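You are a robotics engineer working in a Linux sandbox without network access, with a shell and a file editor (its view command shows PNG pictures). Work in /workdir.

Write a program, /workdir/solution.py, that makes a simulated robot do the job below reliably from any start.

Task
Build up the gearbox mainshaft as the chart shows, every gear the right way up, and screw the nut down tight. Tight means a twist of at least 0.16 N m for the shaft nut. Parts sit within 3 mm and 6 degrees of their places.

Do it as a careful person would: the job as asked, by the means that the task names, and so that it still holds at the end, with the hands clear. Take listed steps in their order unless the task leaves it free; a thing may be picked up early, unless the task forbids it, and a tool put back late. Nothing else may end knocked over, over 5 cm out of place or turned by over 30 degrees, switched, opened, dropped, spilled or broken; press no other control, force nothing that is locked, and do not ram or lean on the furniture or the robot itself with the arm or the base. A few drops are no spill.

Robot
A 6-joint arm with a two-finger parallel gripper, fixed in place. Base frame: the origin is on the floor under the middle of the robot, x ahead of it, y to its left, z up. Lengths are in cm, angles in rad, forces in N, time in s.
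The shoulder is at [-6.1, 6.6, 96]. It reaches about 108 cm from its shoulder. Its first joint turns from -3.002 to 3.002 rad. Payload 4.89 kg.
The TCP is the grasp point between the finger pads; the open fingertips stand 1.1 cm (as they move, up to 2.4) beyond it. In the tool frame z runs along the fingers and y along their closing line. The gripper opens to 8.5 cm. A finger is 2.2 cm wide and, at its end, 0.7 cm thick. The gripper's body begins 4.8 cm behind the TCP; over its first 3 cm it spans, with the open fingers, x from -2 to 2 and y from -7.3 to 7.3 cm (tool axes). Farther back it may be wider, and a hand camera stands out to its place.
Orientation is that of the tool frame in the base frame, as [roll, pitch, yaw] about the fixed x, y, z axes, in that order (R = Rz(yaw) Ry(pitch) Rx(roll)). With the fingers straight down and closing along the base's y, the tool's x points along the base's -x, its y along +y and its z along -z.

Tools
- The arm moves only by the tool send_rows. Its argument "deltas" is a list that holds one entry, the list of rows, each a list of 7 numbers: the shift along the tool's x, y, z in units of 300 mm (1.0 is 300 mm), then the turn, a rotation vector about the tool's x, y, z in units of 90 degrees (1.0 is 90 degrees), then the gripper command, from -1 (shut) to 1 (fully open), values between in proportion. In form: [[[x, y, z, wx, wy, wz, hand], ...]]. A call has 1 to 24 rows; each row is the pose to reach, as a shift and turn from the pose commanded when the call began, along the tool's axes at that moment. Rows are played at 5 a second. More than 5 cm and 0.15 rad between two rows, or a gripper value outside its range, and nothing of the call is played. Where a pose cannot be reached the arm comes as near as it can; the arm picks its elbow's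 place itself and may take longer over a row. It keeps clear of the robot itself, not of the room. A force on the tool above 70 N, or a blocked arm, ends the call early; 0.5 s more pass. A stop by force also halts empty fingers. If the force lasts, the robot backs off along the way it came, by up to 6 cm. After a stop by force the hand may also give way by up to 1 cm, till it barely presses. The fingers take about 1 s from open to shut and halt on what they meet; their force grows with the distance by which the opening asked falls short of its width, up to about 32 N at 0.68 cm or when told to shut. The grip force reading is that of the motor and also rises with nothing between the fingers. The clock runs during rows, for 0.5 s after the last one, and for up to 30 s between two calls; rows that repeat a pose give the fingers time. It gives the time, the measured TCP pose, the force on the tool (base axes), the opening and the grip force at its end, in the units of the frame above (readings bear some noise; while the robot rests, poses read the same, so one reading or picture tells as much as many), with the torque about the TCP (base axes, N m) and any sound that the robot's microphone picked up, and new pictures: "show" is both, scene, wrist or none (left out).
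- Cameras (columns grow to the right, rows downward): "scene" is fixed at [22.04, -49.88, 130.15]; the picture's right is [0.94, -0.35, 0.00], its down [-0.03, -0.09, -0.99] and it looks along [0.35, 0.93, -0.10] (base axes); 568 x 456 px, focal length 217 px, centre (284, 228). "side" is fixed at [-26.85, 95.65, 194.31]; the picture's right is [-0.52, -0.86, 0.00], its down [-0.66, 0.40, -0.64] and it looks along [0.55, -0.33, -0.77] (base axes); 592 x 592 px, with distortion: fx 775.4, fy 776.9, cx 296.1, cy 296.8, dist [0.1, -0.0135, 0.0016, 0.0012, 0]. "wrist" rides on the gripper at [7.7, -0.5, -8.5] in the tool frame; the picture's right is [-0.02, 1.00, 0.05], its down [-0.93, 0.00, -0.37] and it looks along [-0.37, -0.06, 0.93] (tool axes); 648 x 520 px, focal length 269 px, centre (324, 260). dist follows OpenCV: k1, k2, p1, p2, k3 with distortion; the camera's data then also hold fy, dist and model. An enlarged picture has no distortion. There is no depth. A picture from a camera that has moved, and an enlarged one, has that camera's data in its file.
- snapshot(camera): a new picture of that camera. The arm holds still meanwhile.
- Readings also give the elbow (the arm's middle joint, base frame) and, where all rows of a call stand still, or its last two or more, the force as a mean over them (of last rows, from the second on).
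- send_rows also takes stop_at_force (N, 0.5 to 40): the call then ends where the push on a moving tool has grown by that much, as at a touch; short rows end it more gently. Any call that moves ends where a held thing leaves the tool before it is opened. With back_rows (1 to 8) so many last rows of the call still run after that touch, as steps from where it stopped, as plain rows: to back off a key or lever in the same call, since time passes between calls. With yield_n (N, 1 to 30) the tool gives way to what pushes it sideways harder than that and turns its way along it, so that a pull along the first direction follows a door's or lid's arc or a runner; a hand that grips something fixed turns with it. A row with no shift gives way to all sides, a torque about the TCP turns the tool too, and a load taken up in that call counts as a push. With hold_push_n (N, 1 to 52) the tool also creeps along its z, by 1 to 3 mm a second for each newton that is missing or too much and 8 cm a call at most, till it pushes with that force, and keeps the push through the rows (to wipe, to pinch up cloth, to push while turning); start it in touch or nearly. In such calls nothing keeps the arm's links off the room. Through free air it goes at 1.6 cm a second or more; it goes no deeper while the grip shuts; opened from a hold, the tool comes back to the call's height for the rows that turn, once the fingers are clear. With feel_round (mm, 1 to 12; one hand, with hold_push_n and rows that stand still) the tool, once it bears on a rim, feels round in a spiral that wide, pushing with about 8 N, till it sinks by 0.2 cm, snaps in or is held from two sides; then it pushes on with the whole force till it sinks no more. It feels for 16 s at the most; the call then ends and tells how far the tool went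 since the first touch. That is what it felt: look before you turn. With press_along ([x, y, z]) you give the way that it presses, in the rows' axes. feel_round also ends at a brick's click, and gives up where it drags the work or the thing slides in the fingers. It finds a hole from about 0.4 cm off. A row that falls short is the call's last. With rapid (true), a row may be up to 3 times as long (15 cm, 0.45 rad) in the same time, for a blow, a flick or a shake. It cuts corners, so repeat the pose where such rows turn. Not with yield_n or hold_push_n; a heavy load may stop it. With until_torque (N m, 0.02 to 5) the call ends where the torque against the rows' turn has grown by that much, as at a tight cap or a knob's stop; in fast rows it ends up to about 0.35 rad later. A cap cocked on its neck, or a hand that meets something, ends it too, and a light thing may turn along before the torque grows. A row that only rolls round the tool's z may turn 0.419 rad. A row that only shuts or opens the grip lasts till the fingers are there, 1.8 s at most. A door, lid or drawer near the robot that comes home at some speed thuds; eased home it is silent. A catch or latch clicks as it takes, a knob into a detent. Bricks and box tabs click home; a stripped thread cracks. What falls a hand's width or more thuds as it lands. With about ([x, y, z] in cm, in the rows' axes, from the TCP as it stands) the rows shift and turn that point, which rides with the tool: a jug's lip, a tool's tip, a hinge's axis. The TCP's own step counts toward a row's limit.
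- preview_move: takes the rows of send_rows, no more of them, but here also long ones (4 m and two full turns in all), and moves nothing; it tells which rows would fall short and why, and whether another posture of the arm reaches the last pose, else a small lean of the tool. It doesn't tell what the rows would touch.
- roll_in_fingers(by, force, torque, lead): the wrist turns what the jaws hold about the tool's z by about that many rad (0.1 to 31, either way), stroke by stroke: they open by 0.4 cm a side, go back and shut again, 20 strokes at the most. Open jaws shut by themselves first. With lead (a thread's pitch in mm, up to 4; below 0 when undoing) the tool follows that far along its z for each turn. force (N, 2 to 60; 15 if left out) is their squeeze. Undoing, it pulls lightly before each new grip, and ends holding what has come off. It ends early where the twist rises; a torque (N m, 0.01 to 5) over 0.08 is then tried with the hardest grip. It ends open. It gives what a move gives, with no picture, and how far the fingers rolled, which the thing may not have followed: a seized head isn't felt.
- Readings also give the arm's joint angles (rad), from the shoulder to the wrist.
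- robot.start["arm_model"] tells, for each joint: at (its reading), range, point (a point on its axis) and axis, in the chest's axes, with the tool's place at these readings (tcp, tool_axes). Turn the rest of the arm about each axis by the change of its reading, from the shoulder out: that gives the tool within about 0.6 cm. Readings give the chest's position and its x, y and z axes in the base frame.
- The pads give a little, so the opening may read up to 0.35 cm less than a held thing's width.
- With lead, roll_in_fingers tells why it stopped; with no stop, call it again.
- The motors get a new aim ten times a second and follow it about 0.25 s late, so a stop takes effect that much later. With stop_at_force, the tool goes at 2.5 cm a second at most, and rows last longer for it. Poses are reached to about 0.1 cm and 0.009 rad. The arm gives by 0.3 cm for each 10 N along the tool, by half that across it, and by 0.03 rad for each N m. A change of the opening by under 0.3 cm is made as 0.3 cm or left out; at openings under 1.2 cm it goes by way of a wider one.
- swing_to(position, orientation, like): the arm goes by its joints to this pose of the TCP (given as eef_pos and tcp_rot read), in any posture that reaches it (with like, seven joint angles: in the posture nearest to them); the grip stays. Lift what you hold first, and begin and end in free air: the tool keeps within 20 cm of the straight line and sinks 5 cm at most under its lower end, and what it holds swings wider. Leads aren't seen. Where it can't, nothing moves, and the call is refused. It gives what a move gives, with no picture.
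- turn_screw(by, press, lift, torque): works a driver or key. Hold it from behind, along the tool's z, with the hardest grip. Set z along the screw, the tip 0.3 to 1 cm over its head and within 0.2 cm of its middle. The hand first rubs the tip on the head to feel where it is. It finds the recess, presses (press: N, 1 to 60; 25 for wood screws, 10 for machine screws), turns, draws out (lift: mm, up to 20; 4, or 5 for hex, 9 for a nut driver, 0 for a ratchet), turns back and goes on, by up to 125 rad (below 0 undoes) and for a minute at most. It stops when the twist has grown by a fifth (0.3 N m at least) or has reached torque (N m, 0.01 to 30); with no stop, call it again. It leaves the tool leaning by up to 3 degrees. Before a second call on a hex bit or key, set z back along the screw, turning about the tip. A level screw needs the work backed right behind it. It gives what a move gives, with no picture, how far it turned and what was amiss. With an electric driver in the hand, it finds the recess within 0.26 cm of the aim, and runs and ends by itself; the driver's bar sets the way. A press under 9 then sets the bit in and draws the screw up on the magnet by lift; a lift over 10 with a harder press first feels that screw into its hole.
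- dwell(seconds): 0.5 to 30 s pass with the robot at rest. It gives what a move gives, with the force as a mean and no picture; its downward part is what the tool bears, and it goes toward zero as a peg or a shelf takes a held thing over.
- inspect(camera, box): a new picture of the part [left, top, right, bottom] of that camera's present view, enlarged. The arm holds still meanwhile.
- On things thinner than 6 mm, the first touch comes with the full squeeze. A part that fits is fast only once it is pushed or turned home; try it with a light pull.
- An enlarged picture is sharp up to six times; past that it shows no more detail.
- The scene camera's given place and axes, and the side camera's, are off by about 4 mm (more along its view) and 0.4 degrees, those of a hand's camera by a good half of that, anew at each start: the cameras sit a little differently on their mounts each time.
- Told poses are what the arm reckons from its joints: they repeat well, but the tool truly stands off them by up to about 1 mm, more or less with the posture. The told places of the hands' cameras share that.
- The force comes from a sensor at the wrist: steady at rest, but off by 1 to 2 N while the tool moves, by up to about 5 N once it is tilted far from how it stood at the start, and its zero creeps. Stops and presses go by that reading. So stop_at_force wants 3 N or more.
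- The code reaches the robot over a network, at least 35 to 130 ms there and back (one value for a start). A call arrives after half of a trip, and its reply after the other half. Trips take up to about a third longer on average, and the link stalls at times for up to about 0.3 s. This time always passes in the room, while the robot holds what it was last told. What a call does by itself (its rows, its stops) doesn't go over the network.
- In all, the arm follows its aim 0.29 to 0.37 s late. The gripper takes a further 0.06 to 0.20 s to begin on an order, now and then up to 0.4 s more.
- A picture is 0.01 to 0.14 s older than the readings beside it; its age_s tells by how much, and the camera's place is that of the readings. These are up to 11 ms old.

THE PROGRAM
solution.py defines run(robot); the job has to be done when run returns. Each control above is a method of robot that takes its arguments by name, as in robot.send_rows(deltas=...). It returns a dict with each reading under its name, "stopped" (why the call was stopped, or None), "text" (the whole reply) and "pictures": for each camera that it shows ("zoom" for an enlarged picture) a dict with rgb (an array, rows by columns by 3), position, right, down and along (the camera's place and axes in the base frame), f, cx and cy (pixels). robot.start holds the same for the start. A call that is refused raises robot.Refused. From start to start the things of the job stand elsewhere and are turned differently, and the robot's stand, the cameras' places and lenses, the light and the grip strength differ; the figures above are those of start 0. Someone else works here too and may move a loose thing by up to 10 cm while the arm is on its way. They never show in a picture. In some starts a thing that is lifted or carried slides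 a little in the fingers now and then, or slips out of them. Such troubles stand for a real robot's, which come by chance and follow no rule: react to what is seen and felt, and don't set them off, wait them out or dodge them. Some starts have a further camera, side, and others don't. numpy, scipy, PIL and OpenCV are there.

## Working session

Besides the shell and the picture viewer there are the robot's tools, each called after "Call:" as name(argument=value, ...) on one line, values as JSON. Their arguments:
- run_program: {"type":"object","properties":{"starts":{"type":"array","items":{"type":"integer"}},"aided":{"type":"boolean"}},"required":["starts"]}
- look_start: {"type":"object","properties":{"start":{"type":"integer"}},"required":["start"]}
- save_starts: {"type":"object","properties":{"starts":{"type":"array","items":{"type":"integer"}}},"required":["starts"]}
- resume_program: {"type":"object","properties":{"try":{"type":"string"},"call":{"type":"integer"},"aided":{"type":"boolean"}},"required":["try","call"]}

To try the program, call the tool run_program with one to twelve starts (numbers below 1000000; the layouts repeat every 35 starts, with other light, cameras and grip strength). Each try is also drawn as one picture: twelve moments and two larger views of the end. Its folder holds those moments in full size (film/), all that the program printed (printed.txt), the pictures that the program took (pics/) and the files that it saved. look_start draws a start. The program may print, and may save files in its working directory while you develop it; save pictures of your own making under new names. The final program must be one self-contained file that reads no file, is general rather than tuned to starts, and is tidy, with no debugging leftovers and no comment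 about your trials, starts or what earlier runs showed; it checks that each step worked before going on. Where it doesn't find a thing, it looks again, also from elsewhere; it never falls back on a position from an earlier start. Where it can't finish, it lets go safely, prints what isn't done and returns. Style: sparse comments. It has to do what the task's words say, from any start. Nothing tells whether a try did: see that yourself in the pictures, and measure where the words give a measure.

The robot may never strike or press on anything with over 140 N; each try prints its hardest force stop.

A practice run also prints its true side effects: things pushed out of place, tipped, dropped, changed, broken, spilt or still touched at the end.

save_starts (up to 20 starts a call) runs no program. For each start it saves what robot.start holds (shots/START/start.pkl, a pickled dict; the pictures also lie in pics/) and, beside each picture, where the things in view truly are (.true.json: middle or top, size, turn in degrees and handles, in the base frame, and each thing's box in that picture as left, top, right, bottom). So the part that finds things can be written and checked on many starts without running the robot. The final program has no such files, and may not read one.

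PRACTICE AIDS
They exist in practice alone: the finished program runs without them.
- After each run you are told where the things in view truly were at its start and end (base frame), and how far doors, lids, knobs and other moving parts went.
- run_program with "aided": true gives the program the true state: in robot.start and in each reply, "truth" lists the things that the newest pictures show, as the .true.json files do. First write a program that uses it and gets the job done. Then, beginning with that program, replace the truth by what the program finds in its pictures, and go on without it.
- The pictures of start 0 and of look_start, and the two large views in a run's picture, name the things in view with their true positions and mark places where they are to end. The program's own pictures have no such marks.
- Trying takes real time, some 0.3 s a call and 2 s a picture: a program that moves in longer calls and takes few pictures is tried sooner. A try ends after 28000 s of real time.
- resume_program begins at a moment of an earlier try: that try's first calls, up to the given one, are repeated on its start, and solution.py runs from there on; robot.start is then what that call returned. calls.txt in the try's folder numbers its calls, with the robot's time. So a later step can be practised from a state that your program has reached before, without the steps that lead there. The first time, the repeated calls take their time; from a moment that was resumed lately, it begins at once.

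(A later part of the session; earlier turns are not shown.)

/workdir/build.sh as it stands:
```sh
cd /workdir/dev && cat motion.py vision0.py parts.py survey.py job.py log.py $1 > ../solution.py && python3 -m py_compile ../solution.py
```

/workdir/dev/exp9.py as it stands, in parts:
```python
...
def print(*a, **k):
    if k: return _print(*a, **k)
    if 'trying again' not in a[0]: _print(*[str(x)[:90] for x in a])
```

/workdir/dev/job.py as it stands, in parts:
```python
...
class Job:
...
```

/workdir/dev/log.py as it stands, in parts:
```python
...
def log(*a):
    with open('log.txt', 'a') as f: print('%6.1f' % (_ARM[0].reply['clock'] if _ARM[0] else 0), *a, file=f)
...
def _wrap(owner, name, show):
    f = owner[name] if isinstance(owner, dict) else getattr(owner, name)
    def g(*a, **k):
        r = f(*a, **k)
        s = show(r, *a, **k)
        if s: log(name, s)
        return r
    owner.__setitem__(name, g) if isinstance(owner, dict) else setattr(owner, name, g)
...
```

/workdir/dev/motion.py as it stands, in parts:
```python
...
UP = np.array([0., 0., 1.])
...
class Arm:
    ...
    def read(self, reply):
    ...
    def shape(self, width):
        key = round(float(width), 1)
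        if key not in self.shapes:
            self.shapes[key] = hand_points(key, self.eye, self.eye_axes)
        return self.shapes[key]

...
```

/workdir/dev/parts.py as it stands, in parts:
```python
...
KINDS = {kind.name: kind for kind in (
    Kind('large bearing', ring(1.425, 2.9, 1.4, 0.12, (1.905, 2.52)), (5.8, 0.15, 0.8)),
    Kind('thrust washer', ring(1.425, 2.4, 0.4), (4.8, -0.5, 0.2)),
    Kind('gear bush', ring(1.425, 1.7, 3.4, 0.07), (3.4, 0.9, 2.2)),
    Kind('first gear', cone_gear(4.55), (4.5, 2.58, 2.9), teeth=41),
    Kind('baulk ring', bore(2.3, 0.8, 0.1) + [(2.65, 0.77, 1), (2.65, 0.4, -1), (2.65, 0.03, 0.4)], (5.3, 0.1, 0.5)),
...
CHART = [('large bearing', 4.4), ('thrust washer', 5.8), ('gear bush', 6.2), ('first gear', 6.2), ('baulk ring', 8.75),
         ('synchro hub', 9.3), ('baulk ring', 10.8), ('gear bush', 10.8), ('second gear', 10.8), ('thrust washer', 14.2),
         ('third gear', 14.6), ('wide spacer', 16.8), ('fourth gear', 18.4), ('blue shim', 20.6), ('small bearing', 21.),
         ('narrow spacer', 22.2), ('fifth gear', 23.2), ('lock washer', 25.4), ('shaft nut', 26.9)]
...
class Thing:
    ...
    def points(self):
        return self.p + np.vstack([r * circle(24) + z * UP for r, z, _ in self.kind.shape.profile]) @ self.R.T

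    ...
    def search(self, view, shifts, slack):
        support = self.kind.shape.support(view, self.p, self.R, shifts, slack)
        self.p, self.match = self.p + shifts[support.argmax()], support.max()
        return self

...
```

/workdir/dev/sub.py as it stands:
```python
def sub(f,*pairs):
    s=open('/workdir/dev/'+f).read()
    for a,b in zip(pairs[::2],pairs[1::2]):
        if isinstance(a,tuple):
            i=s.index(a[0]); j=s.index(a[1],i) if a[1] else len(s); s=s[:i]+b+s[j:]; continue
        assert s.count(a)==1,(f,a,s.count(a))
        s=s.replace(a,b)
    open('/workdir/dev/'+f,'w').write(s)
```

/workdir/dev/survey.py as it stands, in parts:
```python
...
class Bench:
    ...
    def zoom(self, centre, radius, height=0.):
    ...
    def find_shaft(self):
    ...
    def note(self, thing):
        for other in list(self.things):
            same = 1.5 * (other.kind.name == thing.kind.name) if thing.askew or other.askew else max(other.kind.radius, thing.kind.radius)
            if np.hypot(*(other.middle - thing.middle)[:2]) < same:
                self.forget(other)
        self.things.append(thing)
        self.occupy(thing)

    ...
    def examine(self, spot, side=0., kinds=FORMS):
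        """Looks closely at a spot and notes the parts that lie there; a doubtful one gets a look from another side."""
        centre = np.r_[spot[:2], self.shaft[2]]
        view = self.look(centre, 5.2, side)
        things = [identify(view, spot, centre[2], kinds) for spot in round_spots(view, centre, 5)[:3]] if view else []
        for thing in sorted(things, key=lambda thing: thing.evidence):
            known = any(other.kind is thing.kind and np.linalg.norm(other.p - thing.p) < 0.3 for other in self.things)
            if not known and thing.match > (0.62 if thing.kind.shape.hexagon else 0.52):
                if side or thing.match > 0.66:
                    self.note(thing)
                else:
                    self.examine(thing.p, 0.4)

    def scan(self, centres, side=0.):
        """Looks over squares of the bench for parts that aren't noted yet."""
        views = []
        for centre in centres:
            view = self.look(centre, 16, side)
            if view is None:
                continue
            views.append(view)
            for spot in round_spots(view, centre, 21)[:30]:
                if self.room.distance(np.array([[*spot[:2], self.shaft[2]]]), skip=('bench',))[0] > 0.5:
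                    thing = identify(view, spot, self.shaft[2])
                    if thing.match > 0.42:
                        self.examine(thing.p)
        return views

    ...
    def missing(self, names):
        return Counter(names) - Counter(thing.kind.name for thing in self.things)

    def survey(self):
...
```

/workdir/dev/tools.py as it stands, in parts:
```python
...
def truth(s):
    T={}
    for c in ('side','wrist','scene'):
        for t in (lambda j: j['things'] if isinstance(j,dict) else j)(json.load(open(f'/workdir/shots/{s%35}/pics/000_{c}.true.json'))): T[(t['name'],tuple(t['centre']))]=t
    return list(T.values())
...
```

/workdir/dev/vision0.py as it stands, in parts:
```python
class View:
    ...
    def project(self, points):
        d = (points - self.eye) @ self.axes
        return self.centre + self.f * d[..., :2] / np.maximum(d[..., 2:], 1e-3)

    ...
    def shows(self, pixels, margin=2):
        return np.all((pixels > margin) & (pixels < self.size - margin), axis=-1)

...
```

```bash
cd /workdir && cat > /tmp/n.py <<'E'
import glob,re,sys,numpy as np
from collections import defaultdict
E=defaultdict(list)
for f in sorted(sum((glob.glob(f'runs/{r}_*/log.txt') for r in sys.argv[1:]),[])):
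    L=open(f).read()
    if '=====' not in L: continue
    N=re.findall(r'([\d.]+) note (.*?) \[(.*?)\] tilt \d+ m ([\d.]+) e ([-\d.]+)',L[:L.index('=====')])
    for n in N: E[n[1]].append((float(n[4]),float(n[3]),f.split('/')[1]))
    if len(N)!=19:
        P=[np.array(n[2].split(),float) for n in N]
        print(f.split('/')[1],len(N),[(N[i][1],N[i][3:],N[j][1],N[j][3:]) for j in range(len(N)) for i in range(j) if np.hypot(*(P[i]-P[j])[:2])<3])
for k,v in E.items():
    v.sort(); print('%-16s n %d med e %.2f  lowest'%(k,len(v),np.median([x[0] for x in v])),v[:3])
E
python3 /tmp/n.py 023 029 030 032 033; awk '$2>108 && $2<119.5' runs/033_start96/calls.txt; python3 - <<'E'
import glob,cv2,numpy as np,re
C=[l.split() for l in open('/workdir/runs/033_start96/calls.txt') if 'inspect' in l]
n=sum(float(c[1])<119.2 for c in C)
F=sorted(glob.glob('/workdir/runs/033_start96/pics/*zoom.png'),key=lambda f:int(f.split('/')[-1].split('_')[0]))[n-6:n]
print(F)
ims=[cv2.resize(cv2.imread(f),(400,320)) for f in F]
cv2.imwrite('/tmp/m.png',np.vstack([np.hstack(ims[:3]),np.hstack(ims[3:])]))
E
```

```text
023_start69 21 [('thrust washer', ('0.73', '1.15'), 'thrust washer', ('0.54', '0.53')), ('thrust washer', ('0.73', '1.15'), 'thrust washer', ('0.77', '1.27')), ('thrust washer', ('0.54', '0.53'), 'thrust washer', ('0.77', '1.27'))]
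023_start73 20 [('blue shim', ('0.79', '1.33'), 'blue shim', ('0.79', '1.35'))]
023_start74 20 [('blue shim', ('0.80', '1.38'), 'blue shim', ('0.78', '0.70'))]
023_start77 20 [('thrust washer', ('0.76', '1.27'), 'thrust washer', ('0.63', '0.59'))]
030_start115 20 [('fifth gear^', ('0.70', '1.30'), 'fourth gear', ('0.87', '2.70'))]
030_start84 20 [('thrust washer', ('0.84', '1.50'), 'thrust washer', ('0.89', '0.77'))]
030_start85 20 [('thrust washer', ('0.82', '0.75'), 'thrust washer', ('0.81', '1.40'))]
030_start88 20 [('fifth gear^', ('0.67', '1.18'), 'fourth gear', ('0.84', '2.57'))]
030_start89 20 [('blue shim', ('0.80', '1.39'), 'blue shim', ('0.79', '0.69'))]
032_start17 20 [('fifth gear^', ('0.68', '1.21'), 'fourth gear', ('0.84', '2.56'))]
032_start34 21 [('fifth gear^', ('0.66', '1.14'), 'fourth gear', ('0.82', '2.43')), ('blue shim', ('0.81', '1.41'), 'blue shim', ('0.79', '1.35'))]
032_start8 20 [('blue shim', ('0.76', '0.82'), 'blue shim', ('0.82', '0.63'))]
033_start100 22 [('fourth gear^', ('0.68', '1.25'), 'third gear', ('0.87', '2.72')), ('first gear', ('0.88', '2.87'), 'second gear', ('0.55', '1.05')), ('first gear', ('0.88', '2.87'), 'first gear', ('0.89', '2.94')), ('second gear', ('0.55', '1.05'), 'first gear', ('0.89', '2.94'))]
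033_start94 20 [('fifth gear^', ('0.70', '1.28'), 'fourth gear', ('0.84', '2.59'))]
033_start96 20 [('blue shim', ('0.78', '1.21'), 'blue shim', ('0.78', '0.41'))]
large bearing    n 41 med e 2.09  lowest [(1.85, 0.7, '030_start114'), (1.88, 0.7, '023_start76'), (1.91, 0.71, '029_start79')]
lock washer      n 41 med e 1.44  lowest [(1.13, 0.72, '033_start98'), (1.14, 0.72, '023_start76'), (1.22, 0.75, '023_start74')]
narrow spacer    n 41 med e 1.19  lowest [(1.01, 0.66, '032_start17'), (1.02, 0.67, '029_start80'), (1.06, 0.68, '033_start99')]
shaft nut        n 41 med e 1.31  lowest [(0.86, 0.71, '030_start84'), (1.16, 0.84, '029_start79'), (1.17, 0.84, '030_start114')]
synchro hub      n 41 med e 2.63  lowest [(1.89, 0.72, '033_start98'), (1.98, 0.74, '029_start79'), (2.11, 0.76, '030_start114')]
third gear       n 41 med e 2.72  lowest [(2.17, 0.76, '030_start87'), (2.37, 0.8, '033_start98'), (2.39, 0.81, '033_start97')]
baulk ring       n 82 med e 1.25  lowest [(0.93, 0.66, '030_start114'), (0.97, 0.68, '023_start77'), (0.99, 0.69, '023_start73')]
second gear      n 42 med e 2.56  lowest [(1.05, 0.55, '033_start100'), (1.94, 0.72, '030_start114'), (2.35, 0.8, '033_start96')]
wide spacer      n 41 med e 1.62  lowest [(1.1, 0.73, '033_start98'), (1.16, 0.69, '030_start114'), (1.18, 0.7, '030_start87')]
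first gear       n 42 med e 2.81  lowest [(2.39, 0.8, '032_start28'), (2.48, 0.81, '023_start76'), (2.48, 0.81, '033_start97')]
gear bush        n 82 med e 1.56  lowest [(0.86, 0.76, '030_start87'), (1.11, 0.66, '023_start77'), (1.14, 0.67, '030_start114')]
fifth gear       n 41 med e 2.77  lowest [(2.2, 0.77, '033_start98'), (2.22, 0.78, '030_start114'), (2.43, 0.81, '030_start87')]
fourth gear      n 41 med e 2.75  lowest [(1.36, 0.61, '023_start81'), (1.73, 0.68, '023_start64'), (2.34, 0.79, '023_start74')]
thrust washer    n 87 med e 1.36  lowest [(0.53, 0.54, '023_start69'), (0.59, 0.63, '023_start77'), (0.75, 0.82, '030_start85')]
small bearing    n 41 med e 2.20  lowest [(1.9, 0.71, '030_start84'), (1.92, 0.71, '030_start85'), (1.94, 0.72, '032_start8')]
blue shim        n 47 med e 1.37  lowest [(0.41, 0.78, '033_start96'), (0.63, 0.82, '032_start8'), (0.69, 0.79, '030_start89')]
fifth gear^      n 5 med e 1.21  lowest [(1.14, 0.66, '032_start34'), (1.18, 0.67, '030_start88'), (1.21, 0.68, '032_start17')]
fourth gear^     n 1 med e 1.25  lowest [(1.25, 0.68, '033_start100')]
69 110.7 s send_rows
70 110.8 s inspect
71 111.3 s inspect
72 112.2 s inspect
73 113.0 s inspect
74 113.7 s inspect
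75 114.6 s inspect
76 118.7 s send_rows
77 118.7 s inspect
78 119.3 s inspect
['/workdir/runs/033_start96/pics/086_zoom.png', '/workdir/runs/033_start96/pics/087_zoom.png', '/workdir/runs/033_start96/pics/088_zoom.png', '/workdir/runs/033_start96/pics/090_zoom.png', '/workdir/runs/033_start96/pics/091_zoom.png', '/workdir/runs/033_start96/pics/093_zoom.png']
```

View /tmp/m.png

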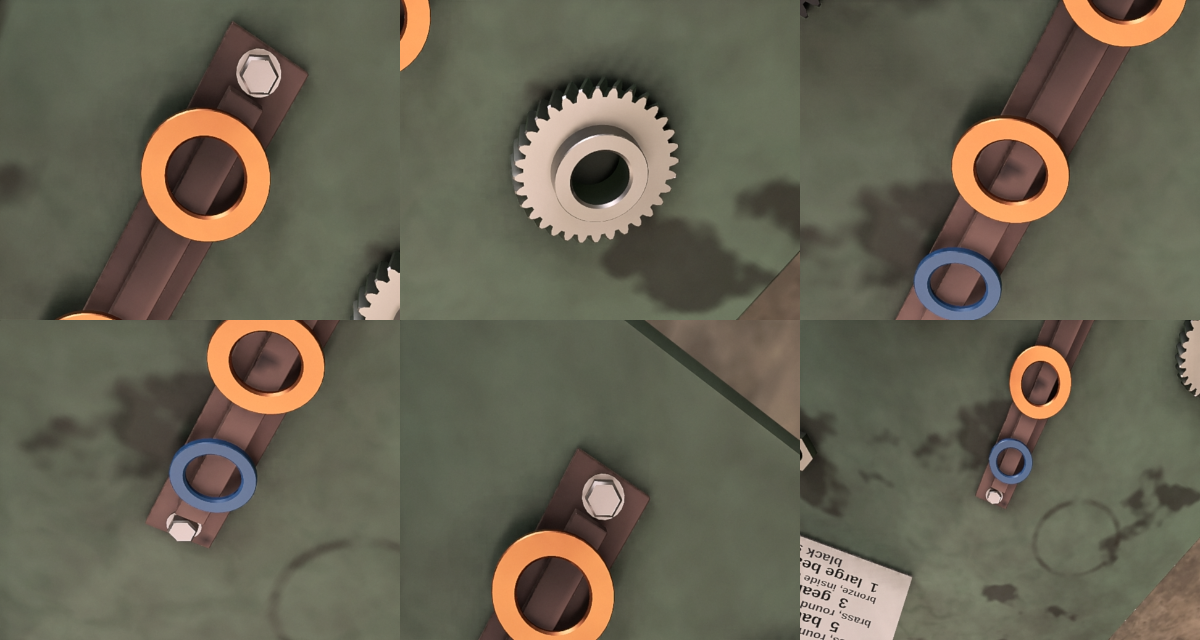

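```bash
cd /workdir && cat > /tmp/e.py <<'E'
exec(open('dev/sub.py').read())
sub('survey.py',
("            known = any(other.kind is thing.kind and np.linalg.norm","    def scan("),
"""            known = any(np.linalg.norm(other.p - thing.p) < (other.kind.radius if thing.evidence < 0.7 * other.evidence else 0.3 * (other.kind is thing.kind))
                        for other in self.things)
            if not known and thing.match > (0.62 if thing.kind.shape.hexagon else 0.52):
                whole = view.shows(view.project(thing.points())).mean() > 0.9
                if whole and (side or (thing.match > 0.66 and not thing.kind.inverted)):
                    self.note(thing)
                elif not side:
                    self.examine(thing.p, 0.4)

""")
E
python3 /tmp/e.py; cat > dev/exp13.py <<'E'


def run(robot):
    job = Job(robot); b = job.bench
    T = {}
    def collect(r, **k):
        for t in r.get('truth') or []: T[(t['name'], tuple(np.round(t['centre'])))] = t
    for name in ('inspect', 'snapshot'): _wrap(robot, name, collect)
    b.find_shaft(); b.survey()
    E = [min((np.linalg.norm(t['centre'] - thing.middle) for t in T.values() if t['name'] == thing.kind.name), default=9) + 5 * thing.kind.inverted for thing in b.things]
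    print(len(E), 'worst %.2f' % max(E), b.things[int(np.argmax(E))].kind.name, dict(b.missing([n for n, _ in CHART])))
E
sh build.sh exp13.py
```

```text
(no output)
```

Call:
run_program(starts=[96,100,94,8,34,69,84,85,114,98], aided=true)

```text
start 96: the program ran to its end; ended at 115 s after 77 calls; force stops 0; side effects: none; picture: runs/034_start96/film.png
truly, at the start (base frame, cm): large bearing middle [72.5, -43.8, 75.7], turned -1.0 degrees; thrust washer middle [85.4, 0.2, 76.4], turned -132.0 degrees; gear bush middle [56.9, -22.4, 76.7], turned -5.0 degrees; first gear middle [71.3, -19.2, 76.7], turned -11.0 degrees; baulk ring middle [44.2, -42.5, 75.4], turned 145.0 degrees; synchro hub middle [53.9, -58.8, 75.9], turned -107.0 degrees; baulk ring middle [81.9, -39.1, 75.4], turned 142.0 degrees; gear bush middle [69.9, -51.6, 76.7], turned 20.0 degrees; second gear middle [57.9, -47.1, 76.7], turned -136.0 degrees; thrust washer middle [91.9, -6.2, 76.4], turned -134.0 degrees; third gear middle [93.5, 8.2, 76.1], turned -100.0 degrees; wide spacer middle [68.8, -60.0, 75.8], turned 151.0 degrees; fourth gear middle [81.5, -12.6, 76.1], turned -38.0 degrees; blue shim middle [96.8, -10.2, 76.4], turned -132.0 degrees; small bearing middle [45.2, -36.0, 75.6], turned 170.0 degrees; narrow spacer middle [56.3, -31.9, 75.5], turned -36.0 degrees
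truly, at the end (base frame, cm): large bearing middle [72.5, -43.8, 75.7], turned -1.0 degrees; thrust washer middle [85.4, 0.2, 76.4], turned -132.0 degrees; gear bush middle [56.9, -22.4, 76.7], turned -5.0 degrees; first gear middle [71.3, -19.2, 76.7], turned -11.0 degrees; baulk ring middle [44.2, -42.5, 75.4], turned 145.0 degrees; synchro hub middle [53.9, -58.8, 75.9], turned -107.0 degrees; baulk ring middle [81.9, -39.1, 75.4], turned 142.0 degrees; gear bush middle [69.9, -51.6, 76.7], turned 20.0 degrees; second gear middle [57.9, -47.1, 76.7], turned -136.0 degrees; thrust washer middle [91.9, -6.2, 76.4], turned -134.0 degrees; third gear middle [93.5, 8.2, 76.1], turned -100.0 degrees; wide spacer middle [68.8, -60.0, 75.8], turned 151.0 degrees; fourth gear middle [81.5, -12.6, 76.1], turned -38.0 degrees; blue shim middle [96.8, -10.2, 76.4], turned -132.0 degrees; small bearing middle [45.2, -36.0, 75.6], turned 170.0 degrees; narrow spacer middle [56.3, -31.9, 75.5], turned -36.0 degrees
19 worst 9.00 fifth gear {}

start 100: the program ran to its end; ended at 124 s after 80 calls; force stops 0; side effects: none; picture: runs/034_start100/film.png
truly, at the start (base frame, cm): large bearing middle [40.0, 32.2, 74.9], turned -134.0 degrees; thrust washer middle [7.6, 74.1, 75.6], turned -53.0 degrees; gear bush middle [19.1, 62.4, 75.9], turned -71.0 degrees; first gear middle [47.8, 57.1, 75.9], turned 180.0 degrees; baulk ring middle [28.8, 41.1, 74.6], turned 32.0 degrees; synchro hub middle [32.6, 63.4, 75.1], turned 93.0 degrees; baulk ring middle [45.4, 15.7, 74.6], turned -132.0 degrees; gear bush middle [63.1, 36.6, 75.9], turned -149.0 degrees; second gear middle [46.8, 26.5, 75.9], turned -54.0 degrees; thrust washer middle [14.0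, 78.9, 75.6], turned -53.0 degrees; third gear middle [21.9, 71.3, 75.3], turned -21.0 degrees; wide spacer middle [51.3, 32.6, 75.0], turned 0.0 degrees; fourth gear middle [22.2, 48.4, 75.3], turned -16.0 degrees; blue shim middle [20.0, 83.3, 75.6], turned -53.0 degrees; small bearing middle [36.8, 76.3, 74.8], turned -132.0 degrees; narrow spacer middle [62.7, 49.2, 74.7], turned -68.0 degrees
truly, at the end (base frame, cm): large bearing middle [40.0, 32.2, 74.9], turned -134.0 degrees; thrust washer middle [7.6, 74.1, 75.6], turned -53.0 degrees; gear bush middle [19.1, 62.4, 75.9], turned -71.0 degrees; first gear middle [47.8, 57.1, 75.9], turned 180.0 degrees; baulk ring middle [28.8, 41.1, 74.6], turned 32.0 degrees; synchro hub middle [32.6, 63.4, 75.1], turned 93.0 degrees; baulk ring middle [45.4, 15.7, 74.6], turned -132.0 degrees; gear bush middle [63.1, 36.6, 75.9], turned -149.0 degrees; second gear middle [46.8, 26.5, 75.9], turned -54.0 degrees; thrust washer middle [14.0, 78.9, 75.6], turned -53.0 degrees; third gear middle [21.9, 71.3, 75.3], turned -21.0 degrees; wide spacer middle [51.3, 32.6, 75.0], turned 0.0 degrees; fourth gear middle [22.2, 48.4, 75.3], turned -16.0 degrees; blue shim middle [20.0, 83.3, 75.6], turned -53.0 degrees; small bearing middle [36.8, 76.3, 74.8], turned -132.0 degrees; narrow spacer middle [62.7, 49.2, 74.7], turned -68.0 degrees
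19 worst 9.00 lock washer {}

start 94: the program ran to its end; ended at 393 s after 202 calls; force stops 0; side effects: none; picture: runs/034_start94/film.png
truly, at the start (base frame, cm): large bearing middle [15.9, 57.8, 75.4], turned 111.0 degrees; thrust washer middle [-2.5, 76.4, 76.1], turned -45.0 degrees; gear bush middle [3.4, 72.9, 76.4], turned 124.0 degrees; first gear middle [24.8, 72.9, 76.4], turned 72.0 degrees; baulk ring middle [48.1, 19.0, 75.1], turned -33.0 degrees; synchro hub middle [11.3, 64.0, 75.6], turned 28.0 degrees; baulk ring middle [30.2, 41.1, 75.1], turned -124.0 degrees; gear bush middle [1.9, 97.7, 76.4], turned -38.0 degrees; second gear middle [47.1, 51.4, 76.4], turned -103.0 degrees; thrust washer middle [2.8, 81.0, 76.1], turned -46.0 degrees; third gear middle [55.2, 41.7, 75.8], turned 63.0 degrees; wide spacer middle [21.3, 42.4, 75.5], turned -32.0 degrees; fourth gear middle [58.9, 59.4, 75.8], turned 155.0 degrees; blue shim middle [8.5, 87.3, 76.1], turned -45.0 degrees; small bearing middle [15.9, 78.3, 75.3], turned -77.0 degrees; narrow spacer middle [43.5, 33.4, 75.2], turned -46.0 degrees
truly, at the end (base frame, cm): large bearing middle [15.9, 57.8, 75.4], turned 111.0 degrees; thrust washer middle [-2.5, 76.4, 76.1], turned -45.0 degrees; gear bush middle [3.4, 72.9, 76.4], turned 124.0 degrees; first gear middle [24.8, 72.9, 76.4], turned 72.0 degrees; baulk ring middle [48.1, 19.0, 75.1], turned -33.0 degrees; synchro hub middle [11.3, 64.0, 75.6], turned 28.0 degrees; baulk ring middle [30.2, 41.1, 75.1], turned -124.0 degrees; gear bush middle [1.9, 97.7, 76.4], turned -38.0 degrees; second gear middle [47.1, 51.4, 76.4], turned -103.0 degrees; thrust washer middle [2.8, 81.0, 76.1], turned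 -46.0 degrees; third gear middle [55.2, 41.7, 75.8], turned 63.0 degrees; wide spacer middle [21.3, 42.4, 75.5], turned -32.0 degrees; fourth gear middle [58.9, 59.4, 75.8], turned 155.0 degrees; blue shim middle [8.5, 87.3, 76.1], turned -45.0 degrees; small bearing middle [15.9, 78.3, 75.3], turned -77.0 degrees; narrow spacer middle [43.5, 33.4, 75.2], turned -46.0 degrees
19 worst 9.00 lock washer {}

start 8: the program ran to its end; ended at 126 s after 82 calls; force stops 0; side effects: none; picture: runs/034_start8/film.png
truly, at the start (base frame, cm): large bearing middle [66.8, 44.3, 75.3], turned -105.0 degrees; thrust washer middle [5.9, 77.6, 76.0], turned -43.0 degrees; gear bush middle [16.6, 71.2, 76.3], turned -122.0 degrees; first gear middle [46.7, 49.0, 76.3], turned -147.0 degrees; baulk ring middle [50.7, 35.3, 75.0], turned 72.0 degrees; synchro hub middle [57.2, 43.0, 75.5], turned -139.0 degrees; baulk ring middle [34.4, 85.2, 75.0], turned -145.0 degrees; gear bush middle [53.6, 61.6, 76.3], turned -133.0 degrees; second gear middle [28.9, 66.8, 76.3], turned -9.0 degrees; thrust washer middle [12.3, 84.1, 76.0], turned -43.0 degrees; third gear middle [31.3, 49.7, 75.7], turned 32.0 degrees; wide spacer middle [74.0, 29.0, 75.4], turned -172.0 degrees; fourth gear middle [18.4, 61.3, 75.7], turned -115.0 degrees; blue shim middle [16.5, 88.9, 76.0], turned -43.0 degrees; small bearing middle [47.0, 68.8, 75.2], turned 82.0 degrees; narrow spacer middle [34.2, 77.0, 75.1], turned 59.0 degrees
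truly, at the end (base frame, cm): large bearing middle [66.8, 44.3, 75.3], turned -105.0 degrees; thrust washer middle [5.9, 77.6, 76.0], turned -43.0 degrees; gear bush middle [16.6, 71.2, 76.3], turned -122.0 degrees; first gear middle [46.7, 49.0, 76.3], turned -147.0 degrees; baulk ring middle [50.7, 35.3, 75.0], turned 72.0 degrees; synchro hub middle [57.2, 43.0, 75.5], turned -139.0 degrees; baulk ring middle [34.4, 85.2, 75.0], turned -145.0 degrees; gear bush middle [53.6, 61.6, 76.3], turned -133.0 degrees; second gear middle [28.9, 66.8, 76.3], turned -9.0 degrees; thrust washer middle [12.3, 84.1, 76.0], turned -43.0 degrees; third gear middle [31.3, 49.7, 75.7], turned 32.0 degrees; wide spacer middle [74.0, 29.0, 75.4], turned -172.0 degrees; fourth gear middle [18.4, 61.3, 75.7], turned -115.0 degrees; blue shim middle [16.5, 88.9, 76.0], turned -43.0 degrees; small bearing middle [47.0, 68.8, 75.2], turned 82.0 degrees; narrow spacer middle [34.2, 77.0, 75.1], turned 59.0 degrees
19 worst 9.00 shaft nut {}

start 34: the program ran to its end; ended at 140 s after 85 calls; force stops 0; side effects: none; picture: runs/034_start34/film.png
truly, at the start (base frame, cm): large bearing middle [26.8, 65.9, 74.4], turned -42.0 degrees; thrust washer middle [14.9, 85.3, 75.1], turned -58.0 degrees; gear bush middle [12.2, 92.4, 75.4], turned -27.0 degrees; first gear middle [42.4, 74.2, 75.4], turned -18.0 degrees; baulk ring middle [52.4, 28.3, 74.1], turned 106.0 degrees; synchro hub middle [60.6, 45.1, 74.6], turned 59.0 degrees; baulk ring middle [40.7, 41.0, 74.1], turned 51.0 degrees; gear bush middle [26.3, 55.2, 75.4], turned 6.0 degrees; second gear middle [50.5, 52.7, 75.4], turned -50.0 degrees; thrust washer middle [20.5, 88.7, 75.1],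 turned -57.0 degrees; third gear middle [34.4, 86.7, 74.8], turned -23.0 degrees; wide spacer middle [80.2, 59.6, 74.5], turned -7.0 degrees; fourth gear middle [64.1, 57.2, 74.8], turned -164.0 degrees; blue shim middle [28.5, 94.9, 75.1], turned -42.0 degrees; small bearing middle [43.1, 47.4, 74.3], turned 34.0 degrees; narrow spacer middle [26.0, 77.7, 74.2], turned -57.0 degrees
truly, at the end (base frame, cm): large bearing middle [26.8, 65.9, 74.4], turned -42.0 degrees; thrust washer middle [14.9, 85.3, 75.1], turned -58.0 degrees; gear bush middle [12.2, 92.4, 75.4], turned -27.0 degrees; first gear middle [42.4, 74.2, 75.4], turned -18.0 degrees; baulk ring middle [52.4, 28.3, 74.1], turned 106.0 degrees; synchro hub middle [60.6, 45.1, 74.6], turned 59.0 degrees; baulk ring middle [40.7, 41.0, 74.1], turned 51.0 degrees; gear bush middle [26.3, 55.2, 75.4], turned 6.0 degrees; second gear middle [50.5, 52.7, 75.4], turned -50.0 degrees; thrust washer middle [20.5, 88.7, 75.1], turned -57.0 degrees; third gear middle [34.4, 86.7, 74.8], turned -23.0 degrees; wide spacer middle [80.2, 59.6, 74.5], turned -7.0 degrees; fourth gear middle [64.1, 57.2, 74.8], turned -164.0 degrees; blue shim middle [28.5, 94.9, 75.1], turned -42.0 degrees; small bearing middle [43.1, 47.4, 74.3], turned 34.0 degrees; narrow spacer middle [26.0, 77.7, 74.2], turned -57.0 degrees
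19 worst 9.00 fifth gear {}

start 69: the program ran to its end; ended at 126 s after 81 calls; force stops 0; side effects: none; picture: runs/034_start69/film.png
truly, at the start (base frame, cm): large bearing middle [26.8, 65.9, 74.4], turned -42.0 degrees; thrust washer middle [14.9, 85.3, 75.1], turned -58.0 degrees; gear bush middle [12.2, 92.5, 75.4], turned -27.0 degrees; first gear middle [42.4, 74.2, 75.4], turned -18.0 degrees; baulk ring middle [52.4, 28.3, 74.1], turned 106.0 degrees; synchro hub middle [60.6, 45.1, 74.6], turned 59.0 degrees; baulk ring middle [40.7, 41.0, 74.1], turned 51.0 degrees; gear bush middle [26.3, 55.2, 75.4], turned 6.0 degrees; second gear middle [50.5, 52.7, 75.4], turned -50.0 degrees; thrust washer middle [20.5, 88.7, 75.1], turned -57.0 degrees; third gear middle [34.4, 86.7, 74.8], turned -23.0 degrees; wide spacer middle [80.2, 59.6, 74.5], turned -7.0 degrees; fourth gear middle [64.1, 57.2, 74.8], turned -164.0 degrees; blue shim middle [28.5, 94.9, 75.1], turned -42.0 degrees; small bearing middle [43.1, 47.5, 74.3], turned 34.0 degrees; narrow spacer middle [26.0, 77.7, 74.2], turned -57.0 degrees
truly, at the end (base frame, cm): large bearing middle [26.8, 65.9, 74.4], turned -42.0 degrees; thrust washer middle [14.9, 85.3, 75.1], turned -58.0 degrees; gear bush middle [12.2, 92.5, 75.4], turned -27.0 degrees; first gear middle [42.4, 74.2, 75.4], turned -18.0 degrees; baulk ring middle [52.4, 28.3, 74.1], turned 106.0 degrees; synchro hub middle [60.6, 45.1, 74.6], turned 59.0 degrees; baulk ring middle [40.7, 41.0, 74.1], turned 51.0 degrees; gear bush middle [26.3, 55.2, 75.4], turned 6.0 degrees; second gear middle [50.5, 52.7, 75.4], turned -50.0 degrees; thrust washer middle [20.5, 88.7, 75.1], turned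 -57.0 degrees; third gear middle [34.4, 86.7, 74.8], turned -23.0 degrees; wide spacer middle [80.2, 59.6, 74.5], turned -7.0 degrees; fourth gear middle [64.1, 57.2, 74.8], turned -164.0 degrees; blue shim middle [28.5, 94.9, 75.1], turned -42.0 degrees; small bearing middle [43.1, 47.5, 74.3], turned 34.0 degrees; narrow spacer middle [26.0, 77.7, 74.2], turned -57.0 degrees
19 worst 9.00 fifth gear {}

start 84: the program ran to its end; ended at 134 s after 84 calls; force stops 0; side effects: none; picture: runs/034_start84/film.png
truly, at the start (base frame, cm): large bearing middle [78.8, 37.4, 74.5], turned 133.0 degrees; thrust washer middle [35.3, 74.8, 75.2], turned -57.0 degrees; gear bush middle [59.4, 22.4, 75.5], turned 39.0 degrees; first gear middle [55.5, 32.5, 75.5], turned -73.0 degrees; baulk ring middle [40.2, 29.5, 74.2], turned 75.0 degrees; synchro hub middle [32.1, 48.6, 74.7], turned -82.0 degrees; baulk ring middle [57.7, 52.7, 74.2], turned 32.0 degrees; gear bush middle [51.0, 57.2, 75.5], turned -120.0 degrees; second gear middle [40.6, 51.0, 75.5], turned 159.0 degrees; thrust washer middle [30.2, 71.5, 75.2], turned -59.0 degrees; third gear middle [36.1, 64.2, 74.9], turned -83.0 degrees; wide spacer middle [76.8, 22.1, 74.6], turned -110.0 degrees; fourth gear middle [35.2, 38.7, 74.9], turned -167.0 degrees; blue shim middle [21.0, 66.6, 75.2], turned -59.0 degrees; small bearing middle [70.6, 26.6, 74.4], turned -124.0 degrees; narrow spacer middle [56.3, 8.5, 74.3], turned 38.0 degrees
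truly, at the end (base frame, cm): large bearing middle [78.8, 37.4, 74.5], turned 133.0 degrees; thrust washer middle [35.3, 74.8, 75.2], turned -57.0 degrees; gear bush middle [59.4, 22.4, 75.5], turned 39.0 degrees; first gear middle [55.5, 32.5, 75.5], turned -73.0 degrees; baulk ring middle [40.2, 29.5, 74.2], turned 75.0 degrees; synchro hub middle [32.1, 48.6, 74.7], turned -82.0 degrees; baulk ring middle [57.7, 52.7, 74.2], turned 32.0 degrees; gear bush middle [51.0, 57.2, 75.5], turned -120.0 degrees; second gear middle [40.6, 51.0, 75.5], turned 159.0 degrees; thrust washer middle [30.2, 71.5, 75.2], turned -59.0 degrees; third gear middle [36.1, 64.2, 74.9], turned -83.0 degrees; wide spacer middle [76.8, 22.1, 74.6], turned -110.0 degrees; fourth gear middle [35.2, 38.7, 74.9], turned -167.0 degrees; blue shim middle [21.0, 66.6, 75.2], turned -59.0 degrees; small bearing middle [70.6, 26.6, 74.4], turned -124.0 degrees; narrow spacer middle [56.3, 8.5, 74.3], turned 38.0 degrees
19 worst 9.00 lock washer {}

start 85: the program ran to its end; ended at 120 s after 81 calls; force stops 0; side effects: none; picture: runs/034_start85/film.png
truly, at the start (base frame, cm): large bearing middle [15.4, 57.6, 75.0], turned -120.0 degrees; thrust washer middle [-7.1, 93.3, 75.7], turned -29.0 degrees; gear bush middle [32.1, 75.2, 76.0], turned 175.0 degrees; first gear middle [40.2, 71.9, 76.0], turned 127.0 degrees; baulk ring middle [30.8, 50.3, 74.8], turned -67.0 degrees; synchro hub middle [-3.9, 78.2, 75.2], turned -114.0 degrees; baulk ring middle [-22.4, 89.0, 74.8], turned -135.0 degrees; gear bush middle [-12.5, 75.2, 76.0], turned 8.0 degrees; second gear middle [40.3, 51.9, 76.0], turned 131.0 degrees; thrust washer middle [-10.7, 88.6,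 75.7], turned -37.0 degrees; third gear middle [25.4, 56.1, 75.4], turned -32.0 degrees; wide spacer middle [9.9, 74.1, 75.1], turned -62.0 degrees; fourth gear middle [2.0, 67.4, 75.4], turned 66.0 degrees; blue shim middle [-13.4, 83.3, 75.7], turned -50.0 degrees; small bearing middle [50.8, 43.3, 74.9], turned 143.0 degrees; narrow spacer middle [2.9, 85.7, 74.8], turned 73.0 degrees
truly, at the end (base frame, cm): large bearing middle [15.4, 57.6, 75.0], turned -120.0 degrees; thrust washer middle [-7.1, 93.3, 75.7], turned -29.0 degrees; gear bush middle [32.1, 75.2, 76.0], turned 175.0 degrees; first gear middle [40.2, 71.9, 76.0], turned 127.0 degrees; baulk ring middle [30.8, 50.3, 74.8], turned -67.0 degrees; synchro hub middle [-3.9, 78.2, 75.2], turned -114.0 degrees; baulk ring middle [-22.4, 89.0, 74.8], turned -135.0 degrees; gear bush middle [-12.5, 75.2, 76.0], turned 8.0 degrees; second gear middle [40.3, 51.9, 76.0], turned 131.0 degrees; thrust washer middle [-10.7, 88.6, 75.7], turned -37.0 degrees; third gear middle [25.4, 56.1, 75.4], turned -32.0 degrees; wide spacer middle [9.9, 74.1, 75.1], turned -62.0 degrees; fourth gear middle [2.0, 67.4, 75.4], turned 66.0 degrees; blue shim middle [-13.4, 83.3, 75.7], turned -50.0 degrees; small bearing middle [50.8, 43.3, 74.9], turned 143.0 degrees; narrow spacer middle [2.9, 85.7, 74.8], turned 73.0 degrees
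19 worst 9.00 lock washer {}

start 114: the program ran to its end; ended at 101 s after 69 calls; force stops 0; side effects: none; picture: runs/034_start114/film.png
truly, at the start (base frame, cm): large bearing middle [58.9, -10.4, 74.7], turned 83.0 degrees; thrust washer middle [38.0, 12.5, 75.4], turned -40.0 degrees; gear bush middle [98.4, -8.2, 75.7], turned -4.0 degrees; first gear middle [77.9, -17.4, 75.7], turned -179.0 degrees; baulk ring middle [66.8, 16.2, 74.4], turned 156.0 degrees; synchro hub middle [84.6, -5.5, 74.9], turned -21.0 degrees; baulk ring middle [86.3, -26.4, 74.4], turned 174.0 degrees; gear bush middle [53.0, -2.8, 75.7], turned -112.0 degrees; second gear middle [65.2, 5.5, 75.7], turned -83.0 degrees; thrust washer middle [42.8, 18.3, 75.4], turned -39.0 degrees; third gear middle [48.1, 10.2, 75.1], turned -25.0 degrees; wide spacer middle [88.4, -32.1, 74.8], turned 168.0 degrees; fourth gear middle [89.6, -18.8, 75.1], turned 154.0 degrees; blue shim middle [47.4, 24.3, 75.4], turned -40.0 degrees; small bearing middle [104.2, -24.3, 74.6], turned 146.0 degrees; narrow spacer middle [57.6, 19.7, 74.5], turned 13.0 degrees
truly, at the end (base frame, cm): large bearing middle [58.9, -10.4, 74.7], turned 83.0 degrees; thrust washer middle [38.0, 12.5, 75.4], turned -40.0 degrees; gear bush middle [98.4, -8.2, 75.7], turned -4.0 degrees; first gear middle [77.9, -17.4, 75.7], turned -179.0 degrees; baulk ring middle [66.8, 16.2, 74.4], turned 156.0 degrees; synchro hub middle [84.6, -5.5, 74.9], turned -21.0 degrees; baulk ring middle [86.3, -26.4, 74.4], turned 174.0 degrees; gear bush middle [53.0, -2.8, 75.7], turned -112.0 degrees; second gear middle [65.2, 5.5, 75.7], turned -83.0 degrees; thrust washer middle [42.8,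 18.3, 75.4], turned -39.0 degrees; third gear middle [48.1, 10.2, 75.1], turned -25.0 degrees; wide spacer middle [88.4, -32.1, 74.8], turned 168.0 degrees; fourth gear middle [89.6, -18.8, 75.1], turned 154.0 degrees; blue shim middle [47.4, 24.3, 75.4], turned -40.0 degrees; small bearing middle [104.2, -24.3, 74.6], turned 146.0 degrees; narrow spacer middle [57.6, 19.7, 74.5], turned 13.0 degrees
19 worst 9.00 shaft nut {}

start 98: the program ran to its end; ended at 115 s after 77 calls; force stops 0; side effects: none; picture: runs/034_start98/film.png
truly, at the start (base frame, cm): large bearing middle [54.6, 54.2, 74.1], turned -139.0 degrees; thrust washer middle [18.0, 55.0, 74.8], turned -38.0 degrees; gear bush middle [38.9, 36.5, 75.1], turned -49.0 degrees; first gear middle [63.2, 29.3, 75.1], turned -46.0 degrees; baulk ring middle [71.3, 23.5, 73.8], turned -74.0 degrees; synchro hub middle [58.7, 18.9, 74.3], turned -80.0 degrees; baulk ring middle [22.1, 72.0, 73.8], turned -47.0 degrees; gear bush middle [43.3, 57.9, 75.1], turned -142.0 degrees; second gear middle [74.7, 43.6, 75.1], turned -43.0 degrees; thrust washer middle [22.9, 61.4, 74.8], turned -38.0 degrees; third gear middle [67.4, 14.5, 74.5], turned -51.0 degrees; wide spacer middle [55.1, 25.5, 74.2], turned -78.0 degrees; fourth gear middle [36.7, 48.6, 74.5], turned 140.0 degrees; blue shim middle [27.5, 67.3, 74.8], turned -38.0 degrees; small bearing middle [6.9, 59.8, 74.0], turned -148.0 degrees; narrow spacer middle [37.1, 30.4, 73.9], turned -159.0 degrees
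truly, at the end (base frame, cm): large bearing middle [54.6, 54.2, 74.1], turned -139.0 degrees; thrust washer middle [18.0, 55.0, 74.8], turned -38.0 degrees; gear bush middle [38.9, 36.5, 75.1], turned -49.0 degrees; first gear middle [63.2, 29.3, 75.1], turned -46.0 degrees; baulk ring middle [71.3, 23.5, 73.8], turned -74.0 degrees; synchro hub middle [58.7, 18.9, 74.3], turned -80.0 degrees; baulk ring middle [22.1, 72.0, 73.8], turned -47.0 degrees; gear bush middle [43.3, 57.9, 75.1], turned -142.0 degrees; second gear middle [74.7, 43.6, 75.1], turned -43.0 degrees; thrust washer middle [22.9, 61.4, 74.8], turned -38.0 degrees; third gear middle [67.4, 14.5, 74.5], turned -51.0 degrees; wide spacer middle [55.1, 25.5, 74.2], turned -78.0 degrees; fourth gear middle [36.7, 48.6, 74.5], turned 140.0 degrees; blue shim middle [27.5, 67.3, 74.8], turned -38.0 degrees; small bearing middle [6.9, 59.8, 74.0], turned -148.0 degrees; narrow spacer middle [37.1, 30.4, 73.9], turned -159.0 degrees
19 worst 9.00 lock washer {}
```

```bash
cd /workdir && python3 /tmp/n.py 034 | head -8 | cut -c1-200; cat > /tmp/v.py <<'E'
exec(open('/workdir/dev/off.py').read())
for f in sorted(glob.glob(f'runs/{sys.argv[1]}_*/log.txt')):
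    k=int(re.search(r'start(\d+)',f)[1]); T=truth(k); L=open(f).read().split('=====')[0]
    E=[]
    for n,p in re.findall(r'note (.*?) \[(.*?)\]',L):
        p=np.array(p.split(),float)+KINDS[n.strip('^')].height/2*UP; d=[np.linalg.norm(t['centre']-p) for t in T if t['name']==n.strip('^')]
        if d: E.append((round(min(d),2),n))
    print(k,len(E),sorted(E)[-2:])
E
python3 /tmp/v.py 034; cut -c1-150 runs/034_start94/log.txt | tail -n 32
```

```text
100 16 [(np.float64(0.1), 'thrust washer'), (np.float64(0.14), 'blue shim')]
114 16 [(np.float64(0.2), 'synchro hub'), (np.float64(0.21), 'wide spacer')]
34 16 [(np.float64(0.18), 'large bearing'), (np.float64(0.22), 'narrow spacer')]
69 16 [(np.float64(0.23), 'gear bush'), (np.float64(0.28), 'blue shim')]
8 16 [(np.float64(0.07), 'third gear'), (np.float64(0.08), 'synchro hub')]
84 16 [(np.float64(0.22), 'thrust washer'), (np.float64(0.26), 'blue shim')]
85 16 [(np.float64(0.19), 'second gear'), (np.float64(0.23), 'baulk ring')]
94 17 [(np.float64(0.11), 'fourth gear'), (np.float64(0.16), 'blue shim')]
96 16 [(np.float64(0.23), 'thrust washer'), (np.float64(1.41), 'thrust washer')]
98 16 [(np.float64(0.12), 'large bearing'), (np.float64(0.12), 'thrust washer')]
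  88.8 note gear bush [ 3.47 72.92 74.69] tilt 0 m 0.86 e 1.77
  88.8 note large bearing [15.9  57.79 74.67] tilt 0 m 0.77 e 2.26
  93.3 note small bearing [15.92 78.31 74.67] tilt 0 m 0.76 e 2.19
  93.3 note thrust washer [-2.54 76.39 75.88] tilt 1 m 0.75 e 1.21
  96.4 note synchro hub [11.32 63.97 74.7 ] tilt 0 m 0.87 e 2.66
  99.8 note thrust washer [ 2.83 81.02 75.86] tilt 1 m 0.82 e 1.43
  99.8 note first gear [24.86 72.86 74.69] tilt 0 m 0.88 e 2.85
 110.4 note blue shim [ 8.55 87.34 75.89] tilt 1 m 0.80 e 1.39
 118.2 note gear bush [ 1.89 97.73 74.69] tilt 0 m 0.82 e 1.65
 162.0 size_up [37.61 54.46 74.7 ] baulk ring [37.23 53.28 78.17] tilt 98 m 0.10 e -0.68
 171.8 size_up [36.35 52.05 74.7 ] baulk ring [37.44 53.42 78.28] tilt 97 m 0.11 e -0.67
 181.4 size_up [24.97 55.48 74.7 ] baulk ring [25.16 53.43 79.88] tilt 74 m 0.35 e 0.01
 190.9 size_up [16.49 57.38 74.7 ] baulk ring [15.57 55.73 78.7 ] tilt 77 m 0.17 e -0.57
 210.1 size_up [26.28 54.15 74.7 ] baulk ring [28.02 52.5  80.25] tilt 99 m 0.24 e -0.26
 219.6 size_up [26.88 70.17 74.7 ] baulk ring [24.53 72.59 77.07] tilt 49 m 0.18 e -0.53
 234.0 size_up [13.35 46.41 74.7 ] baulk ring [11.37 47.68 77.91] tilt 78 m 0.09 e -0.53
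 242.8 size_up [12.01 47.76 74.7 ] baulk ring [ 9.5  49.59 77.62] tilt 78 m 0.13 e -0.47
 266.3 size_up [35.1  78.55 74.7 ] baulk ring [33.38 80.25 76.94] tilt 68 m 0.26 e -0.22
 274.8 size_up [46.54 71.37 74.7 ] baulk ring [47.13 70.92 77.08] tilt 76 m 0.21 e -0.22
 284.6 size_up [33.33 79.79 74.7 ] baulk ring [32.83 81.02 77.25] tilt 77 m 0.30 e -0.10
 301.5 size_up [38.79 53.3  74.7 ] baulk ring [37.35 54.76 78.04] tilt 78 m 0.14 e -0.64
 310.9 size_up [36.29 50.48 74.7 ] baulk ring [34.62 50.93 78.21] tilt 102 m 0.10 e -0.71
 320.8 size_up [47.36 52.94 74.7 ] baulk ring [46.91 50.93 76.58] tilt 20 m 0.22 e -0.37
 329.7 size_up [51.5 31.8 74.7] baulk ring [51.67 30.85 77.04] tilt 82 m 0.19 e -0.50
 351.5 size_up [25.05 86.55 74.7 ] baulk ring [24.61 85.61 78.75] tilt 79 m 0.22 e -0.27
 360.8 size_up [ 2.6  81.33 74.7 ] baulk ring [ 5.   80.65 76.93] tilt 72 m 0.10 e -0.77
 369.4 size_up [21.83 87.42 74.7 ] baulk ring [23.71 88.27 77.85] tilt 100 m 0.24 e -0.29
 378.5 size_up [14.39 60.45 74.7 ] baulk ring [16.05 58.05 74.97] tilt 11 m 0.20 e -0.44
 383.7 note baulk ring [48.18 18.95 74.69] tilt 0 m 0.75 e 1.19
 392.4 size_up [48.18 18.95 74.7 ] baulk ring [48.14 18.97 74.68] tilt 0 m 0.73 e 1.13
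 392.4 note baulk ring [48.14 18.97 74.7 ] tilt 0 m 0.00 e 0.00
 392.4 survey find_rails [[[-14.9, 36.4], [8.5, 36.4]], [[-6.5, -34.5], [1.1, -34.5]]]
```

```bash
cd /workdir && grep "note thrust" runs/034_start96/log.txt; for r in 033 034; do sed -n 1,12p runs/${r}_start94/log.txt | cut -c1-130; awk '$2>38 && $2<66' runs/${r}_start94/calls.txt | tr '\n' ';'; echo; done; python3 - <<'E'
import glob,cv2,numpy as np,re
F=sorted(glob.glob('/workdir/runs/034_start94/pics/*zoom.png'),key=lambda f:int(f.split('/')[-1].split('_')[0]))[8:20]
print(F)
ims=[cv2.putText(cv2.resize(cv2.imread(f),(300,240)),f[-12:-4],(3,14),0,.5,(0,255,255),1) for f in F]
cv2.imwrite('/tmp/m.png',np.vstack([np.hstack(ims[k:k+4]) for k in (0,4,8)]))
E
```

```text
 100.2 note thrust washer [92.53 -5.87 74.98] tilt 2 m 0.74 e 1.18
 100.2 note thrust washer [85.22  0.3  76.1 ] tilt 1 m 0.73 e 1.17
  40.2 fit_shaft 0.61
  40.2 find_chart [34.27 81.06 74.7 ] rel [18.32 13.86] angle 10
  40.2 measure_shaft True [31.112, 58.299, 74.696] [0.7071, 0.7071, 0.0] [-0.11001, 0.17009, 0.13244, 0.0033, 0.00327, 0.00449]
  54.5 note third gear [55.22 41.65 74.7 ] tilt 0 m 0.84 e 2.57
  54.5 note narrow spacer [43.54 33.44 74.69] tilt 0 m 0.70 e 1.11
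  54.5 note baulk ring [48.11 18.95 74.69] tilt 0 m 0.75 e 1.17
  54.5 note lock washer [53.7  32.12 75.89] tilt 0 m 0.82 e 1.43
  69.1 note fifth gear [37.7  47.15 74.7 ] tilt 0 m 0.85 e 2.61
  69.1 note baulk ring [30.23 41.09 74.69] tilt 0 m 0.82 e 1.39
  69.1 note wide spacer [21.34 42.36 74.7 ] tilt 0 m 0.85 e 1.70
  74.1 note second gear [47.22 51.39 74.7 ] tilt 0 m 0.81 e 2.40
  80.5 note fifth gear^ [58.   58.71 74.7 ] tilt 0 m 0.70 e 1.28
27 40.2 s send_rows;28 40.3 s snapshot;29 40.4 s inspect;30 54.5 s send_rows;31 54.5 s inspect;32 55.2 s inspect;33 56.0 s inspect;34 56.5 s inspect;35 56.9 s inspect;36 62.0 s send_rows;37 62.1 s inspect;38 64.8 s send_rows;39 64.9 s inspect;
  40.3 fit_shaft 0.61
  40.3 find_chart [34.27 81.07 74.7 ] rel [18.32 13.86] angle 11
  40.3 measure_shaft True [31.113, 58.318, 74.699] [0.7071, 0.7071, 0.0] [-0.13214, 0.1803, 0.15667, 0.00371, 0.0052, 0.00282]
  54.0 note third gear [55.2  41.66 74.7 ] tilt 0 m 0.84 e 2.58
  54.0 note narrow spacer [43.54 33.42 74.69] tilt 0 m 0.71 e 1.15
  54.0 note lock washer [53.7  32.12 75.89] tilt 0 m 0.81 e 1.41
  68.3 note fifth gear [37.69 47.18 74.7 ] tilt 0 m 0.86 e 2.68
  68.3 note wide spacer [21.35 42.36 74.7 ] tilt 0 m 0.84 e 1.69
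  68.3 note baulk ring [30.22 41.11 74.69] tilt 0 m 0.81 e 1.34
  72.9 note second gear [47.15 51.44 74.7 ] tilt 0 m 0.81 e 2.40
  84.0 note fourth gear [58.87 59.41 74.7 ] tilt 0 m 0.76 e 2.15
  84.0 note shaft nut [42.09 62.42 74.71] tilt 0 m 0.87 e 1.34
27 40.3 s send_rows;28 40.4 s snapshot;29 40.5 s inspect;30 54.0 s send_rows;31 54.1 s inspect;32 54.8 s inspect;33 55.7 s inspect;34 56.3 s inspect;35 61.5 s send_rows;36 61.6 s inspect;37 64.2 s send_rows;38 64.3 s inspect;
['/workdir/runs/034_start94/pics/038_zoom.png', '/workdir/runs/034_start94/pics/039_zoom.png', '/workdir/runs/034_start94/pics/040_zoom.png', '/workdir/runs/034_start94/pics/041_zoom.png', '/workdir/runs/034_start94/pics/044_zoom.png', '/workdir/runs/034_start94/pics/046_zoom.png', '/workdir/runs/034_start94/pics/049_zoom.png', '/workdir/runs/034_start94/pics/050_zoom.png', '/workdir/runs/034_start94/pics/051_zoom.png', '/workdir/runs/034_start94/pics/052_zoom.png', '/workdir/runs/034_start94/pics/054_zoom.png', '/workdir/runs/034_start94/pics/055_zoom.png']
```

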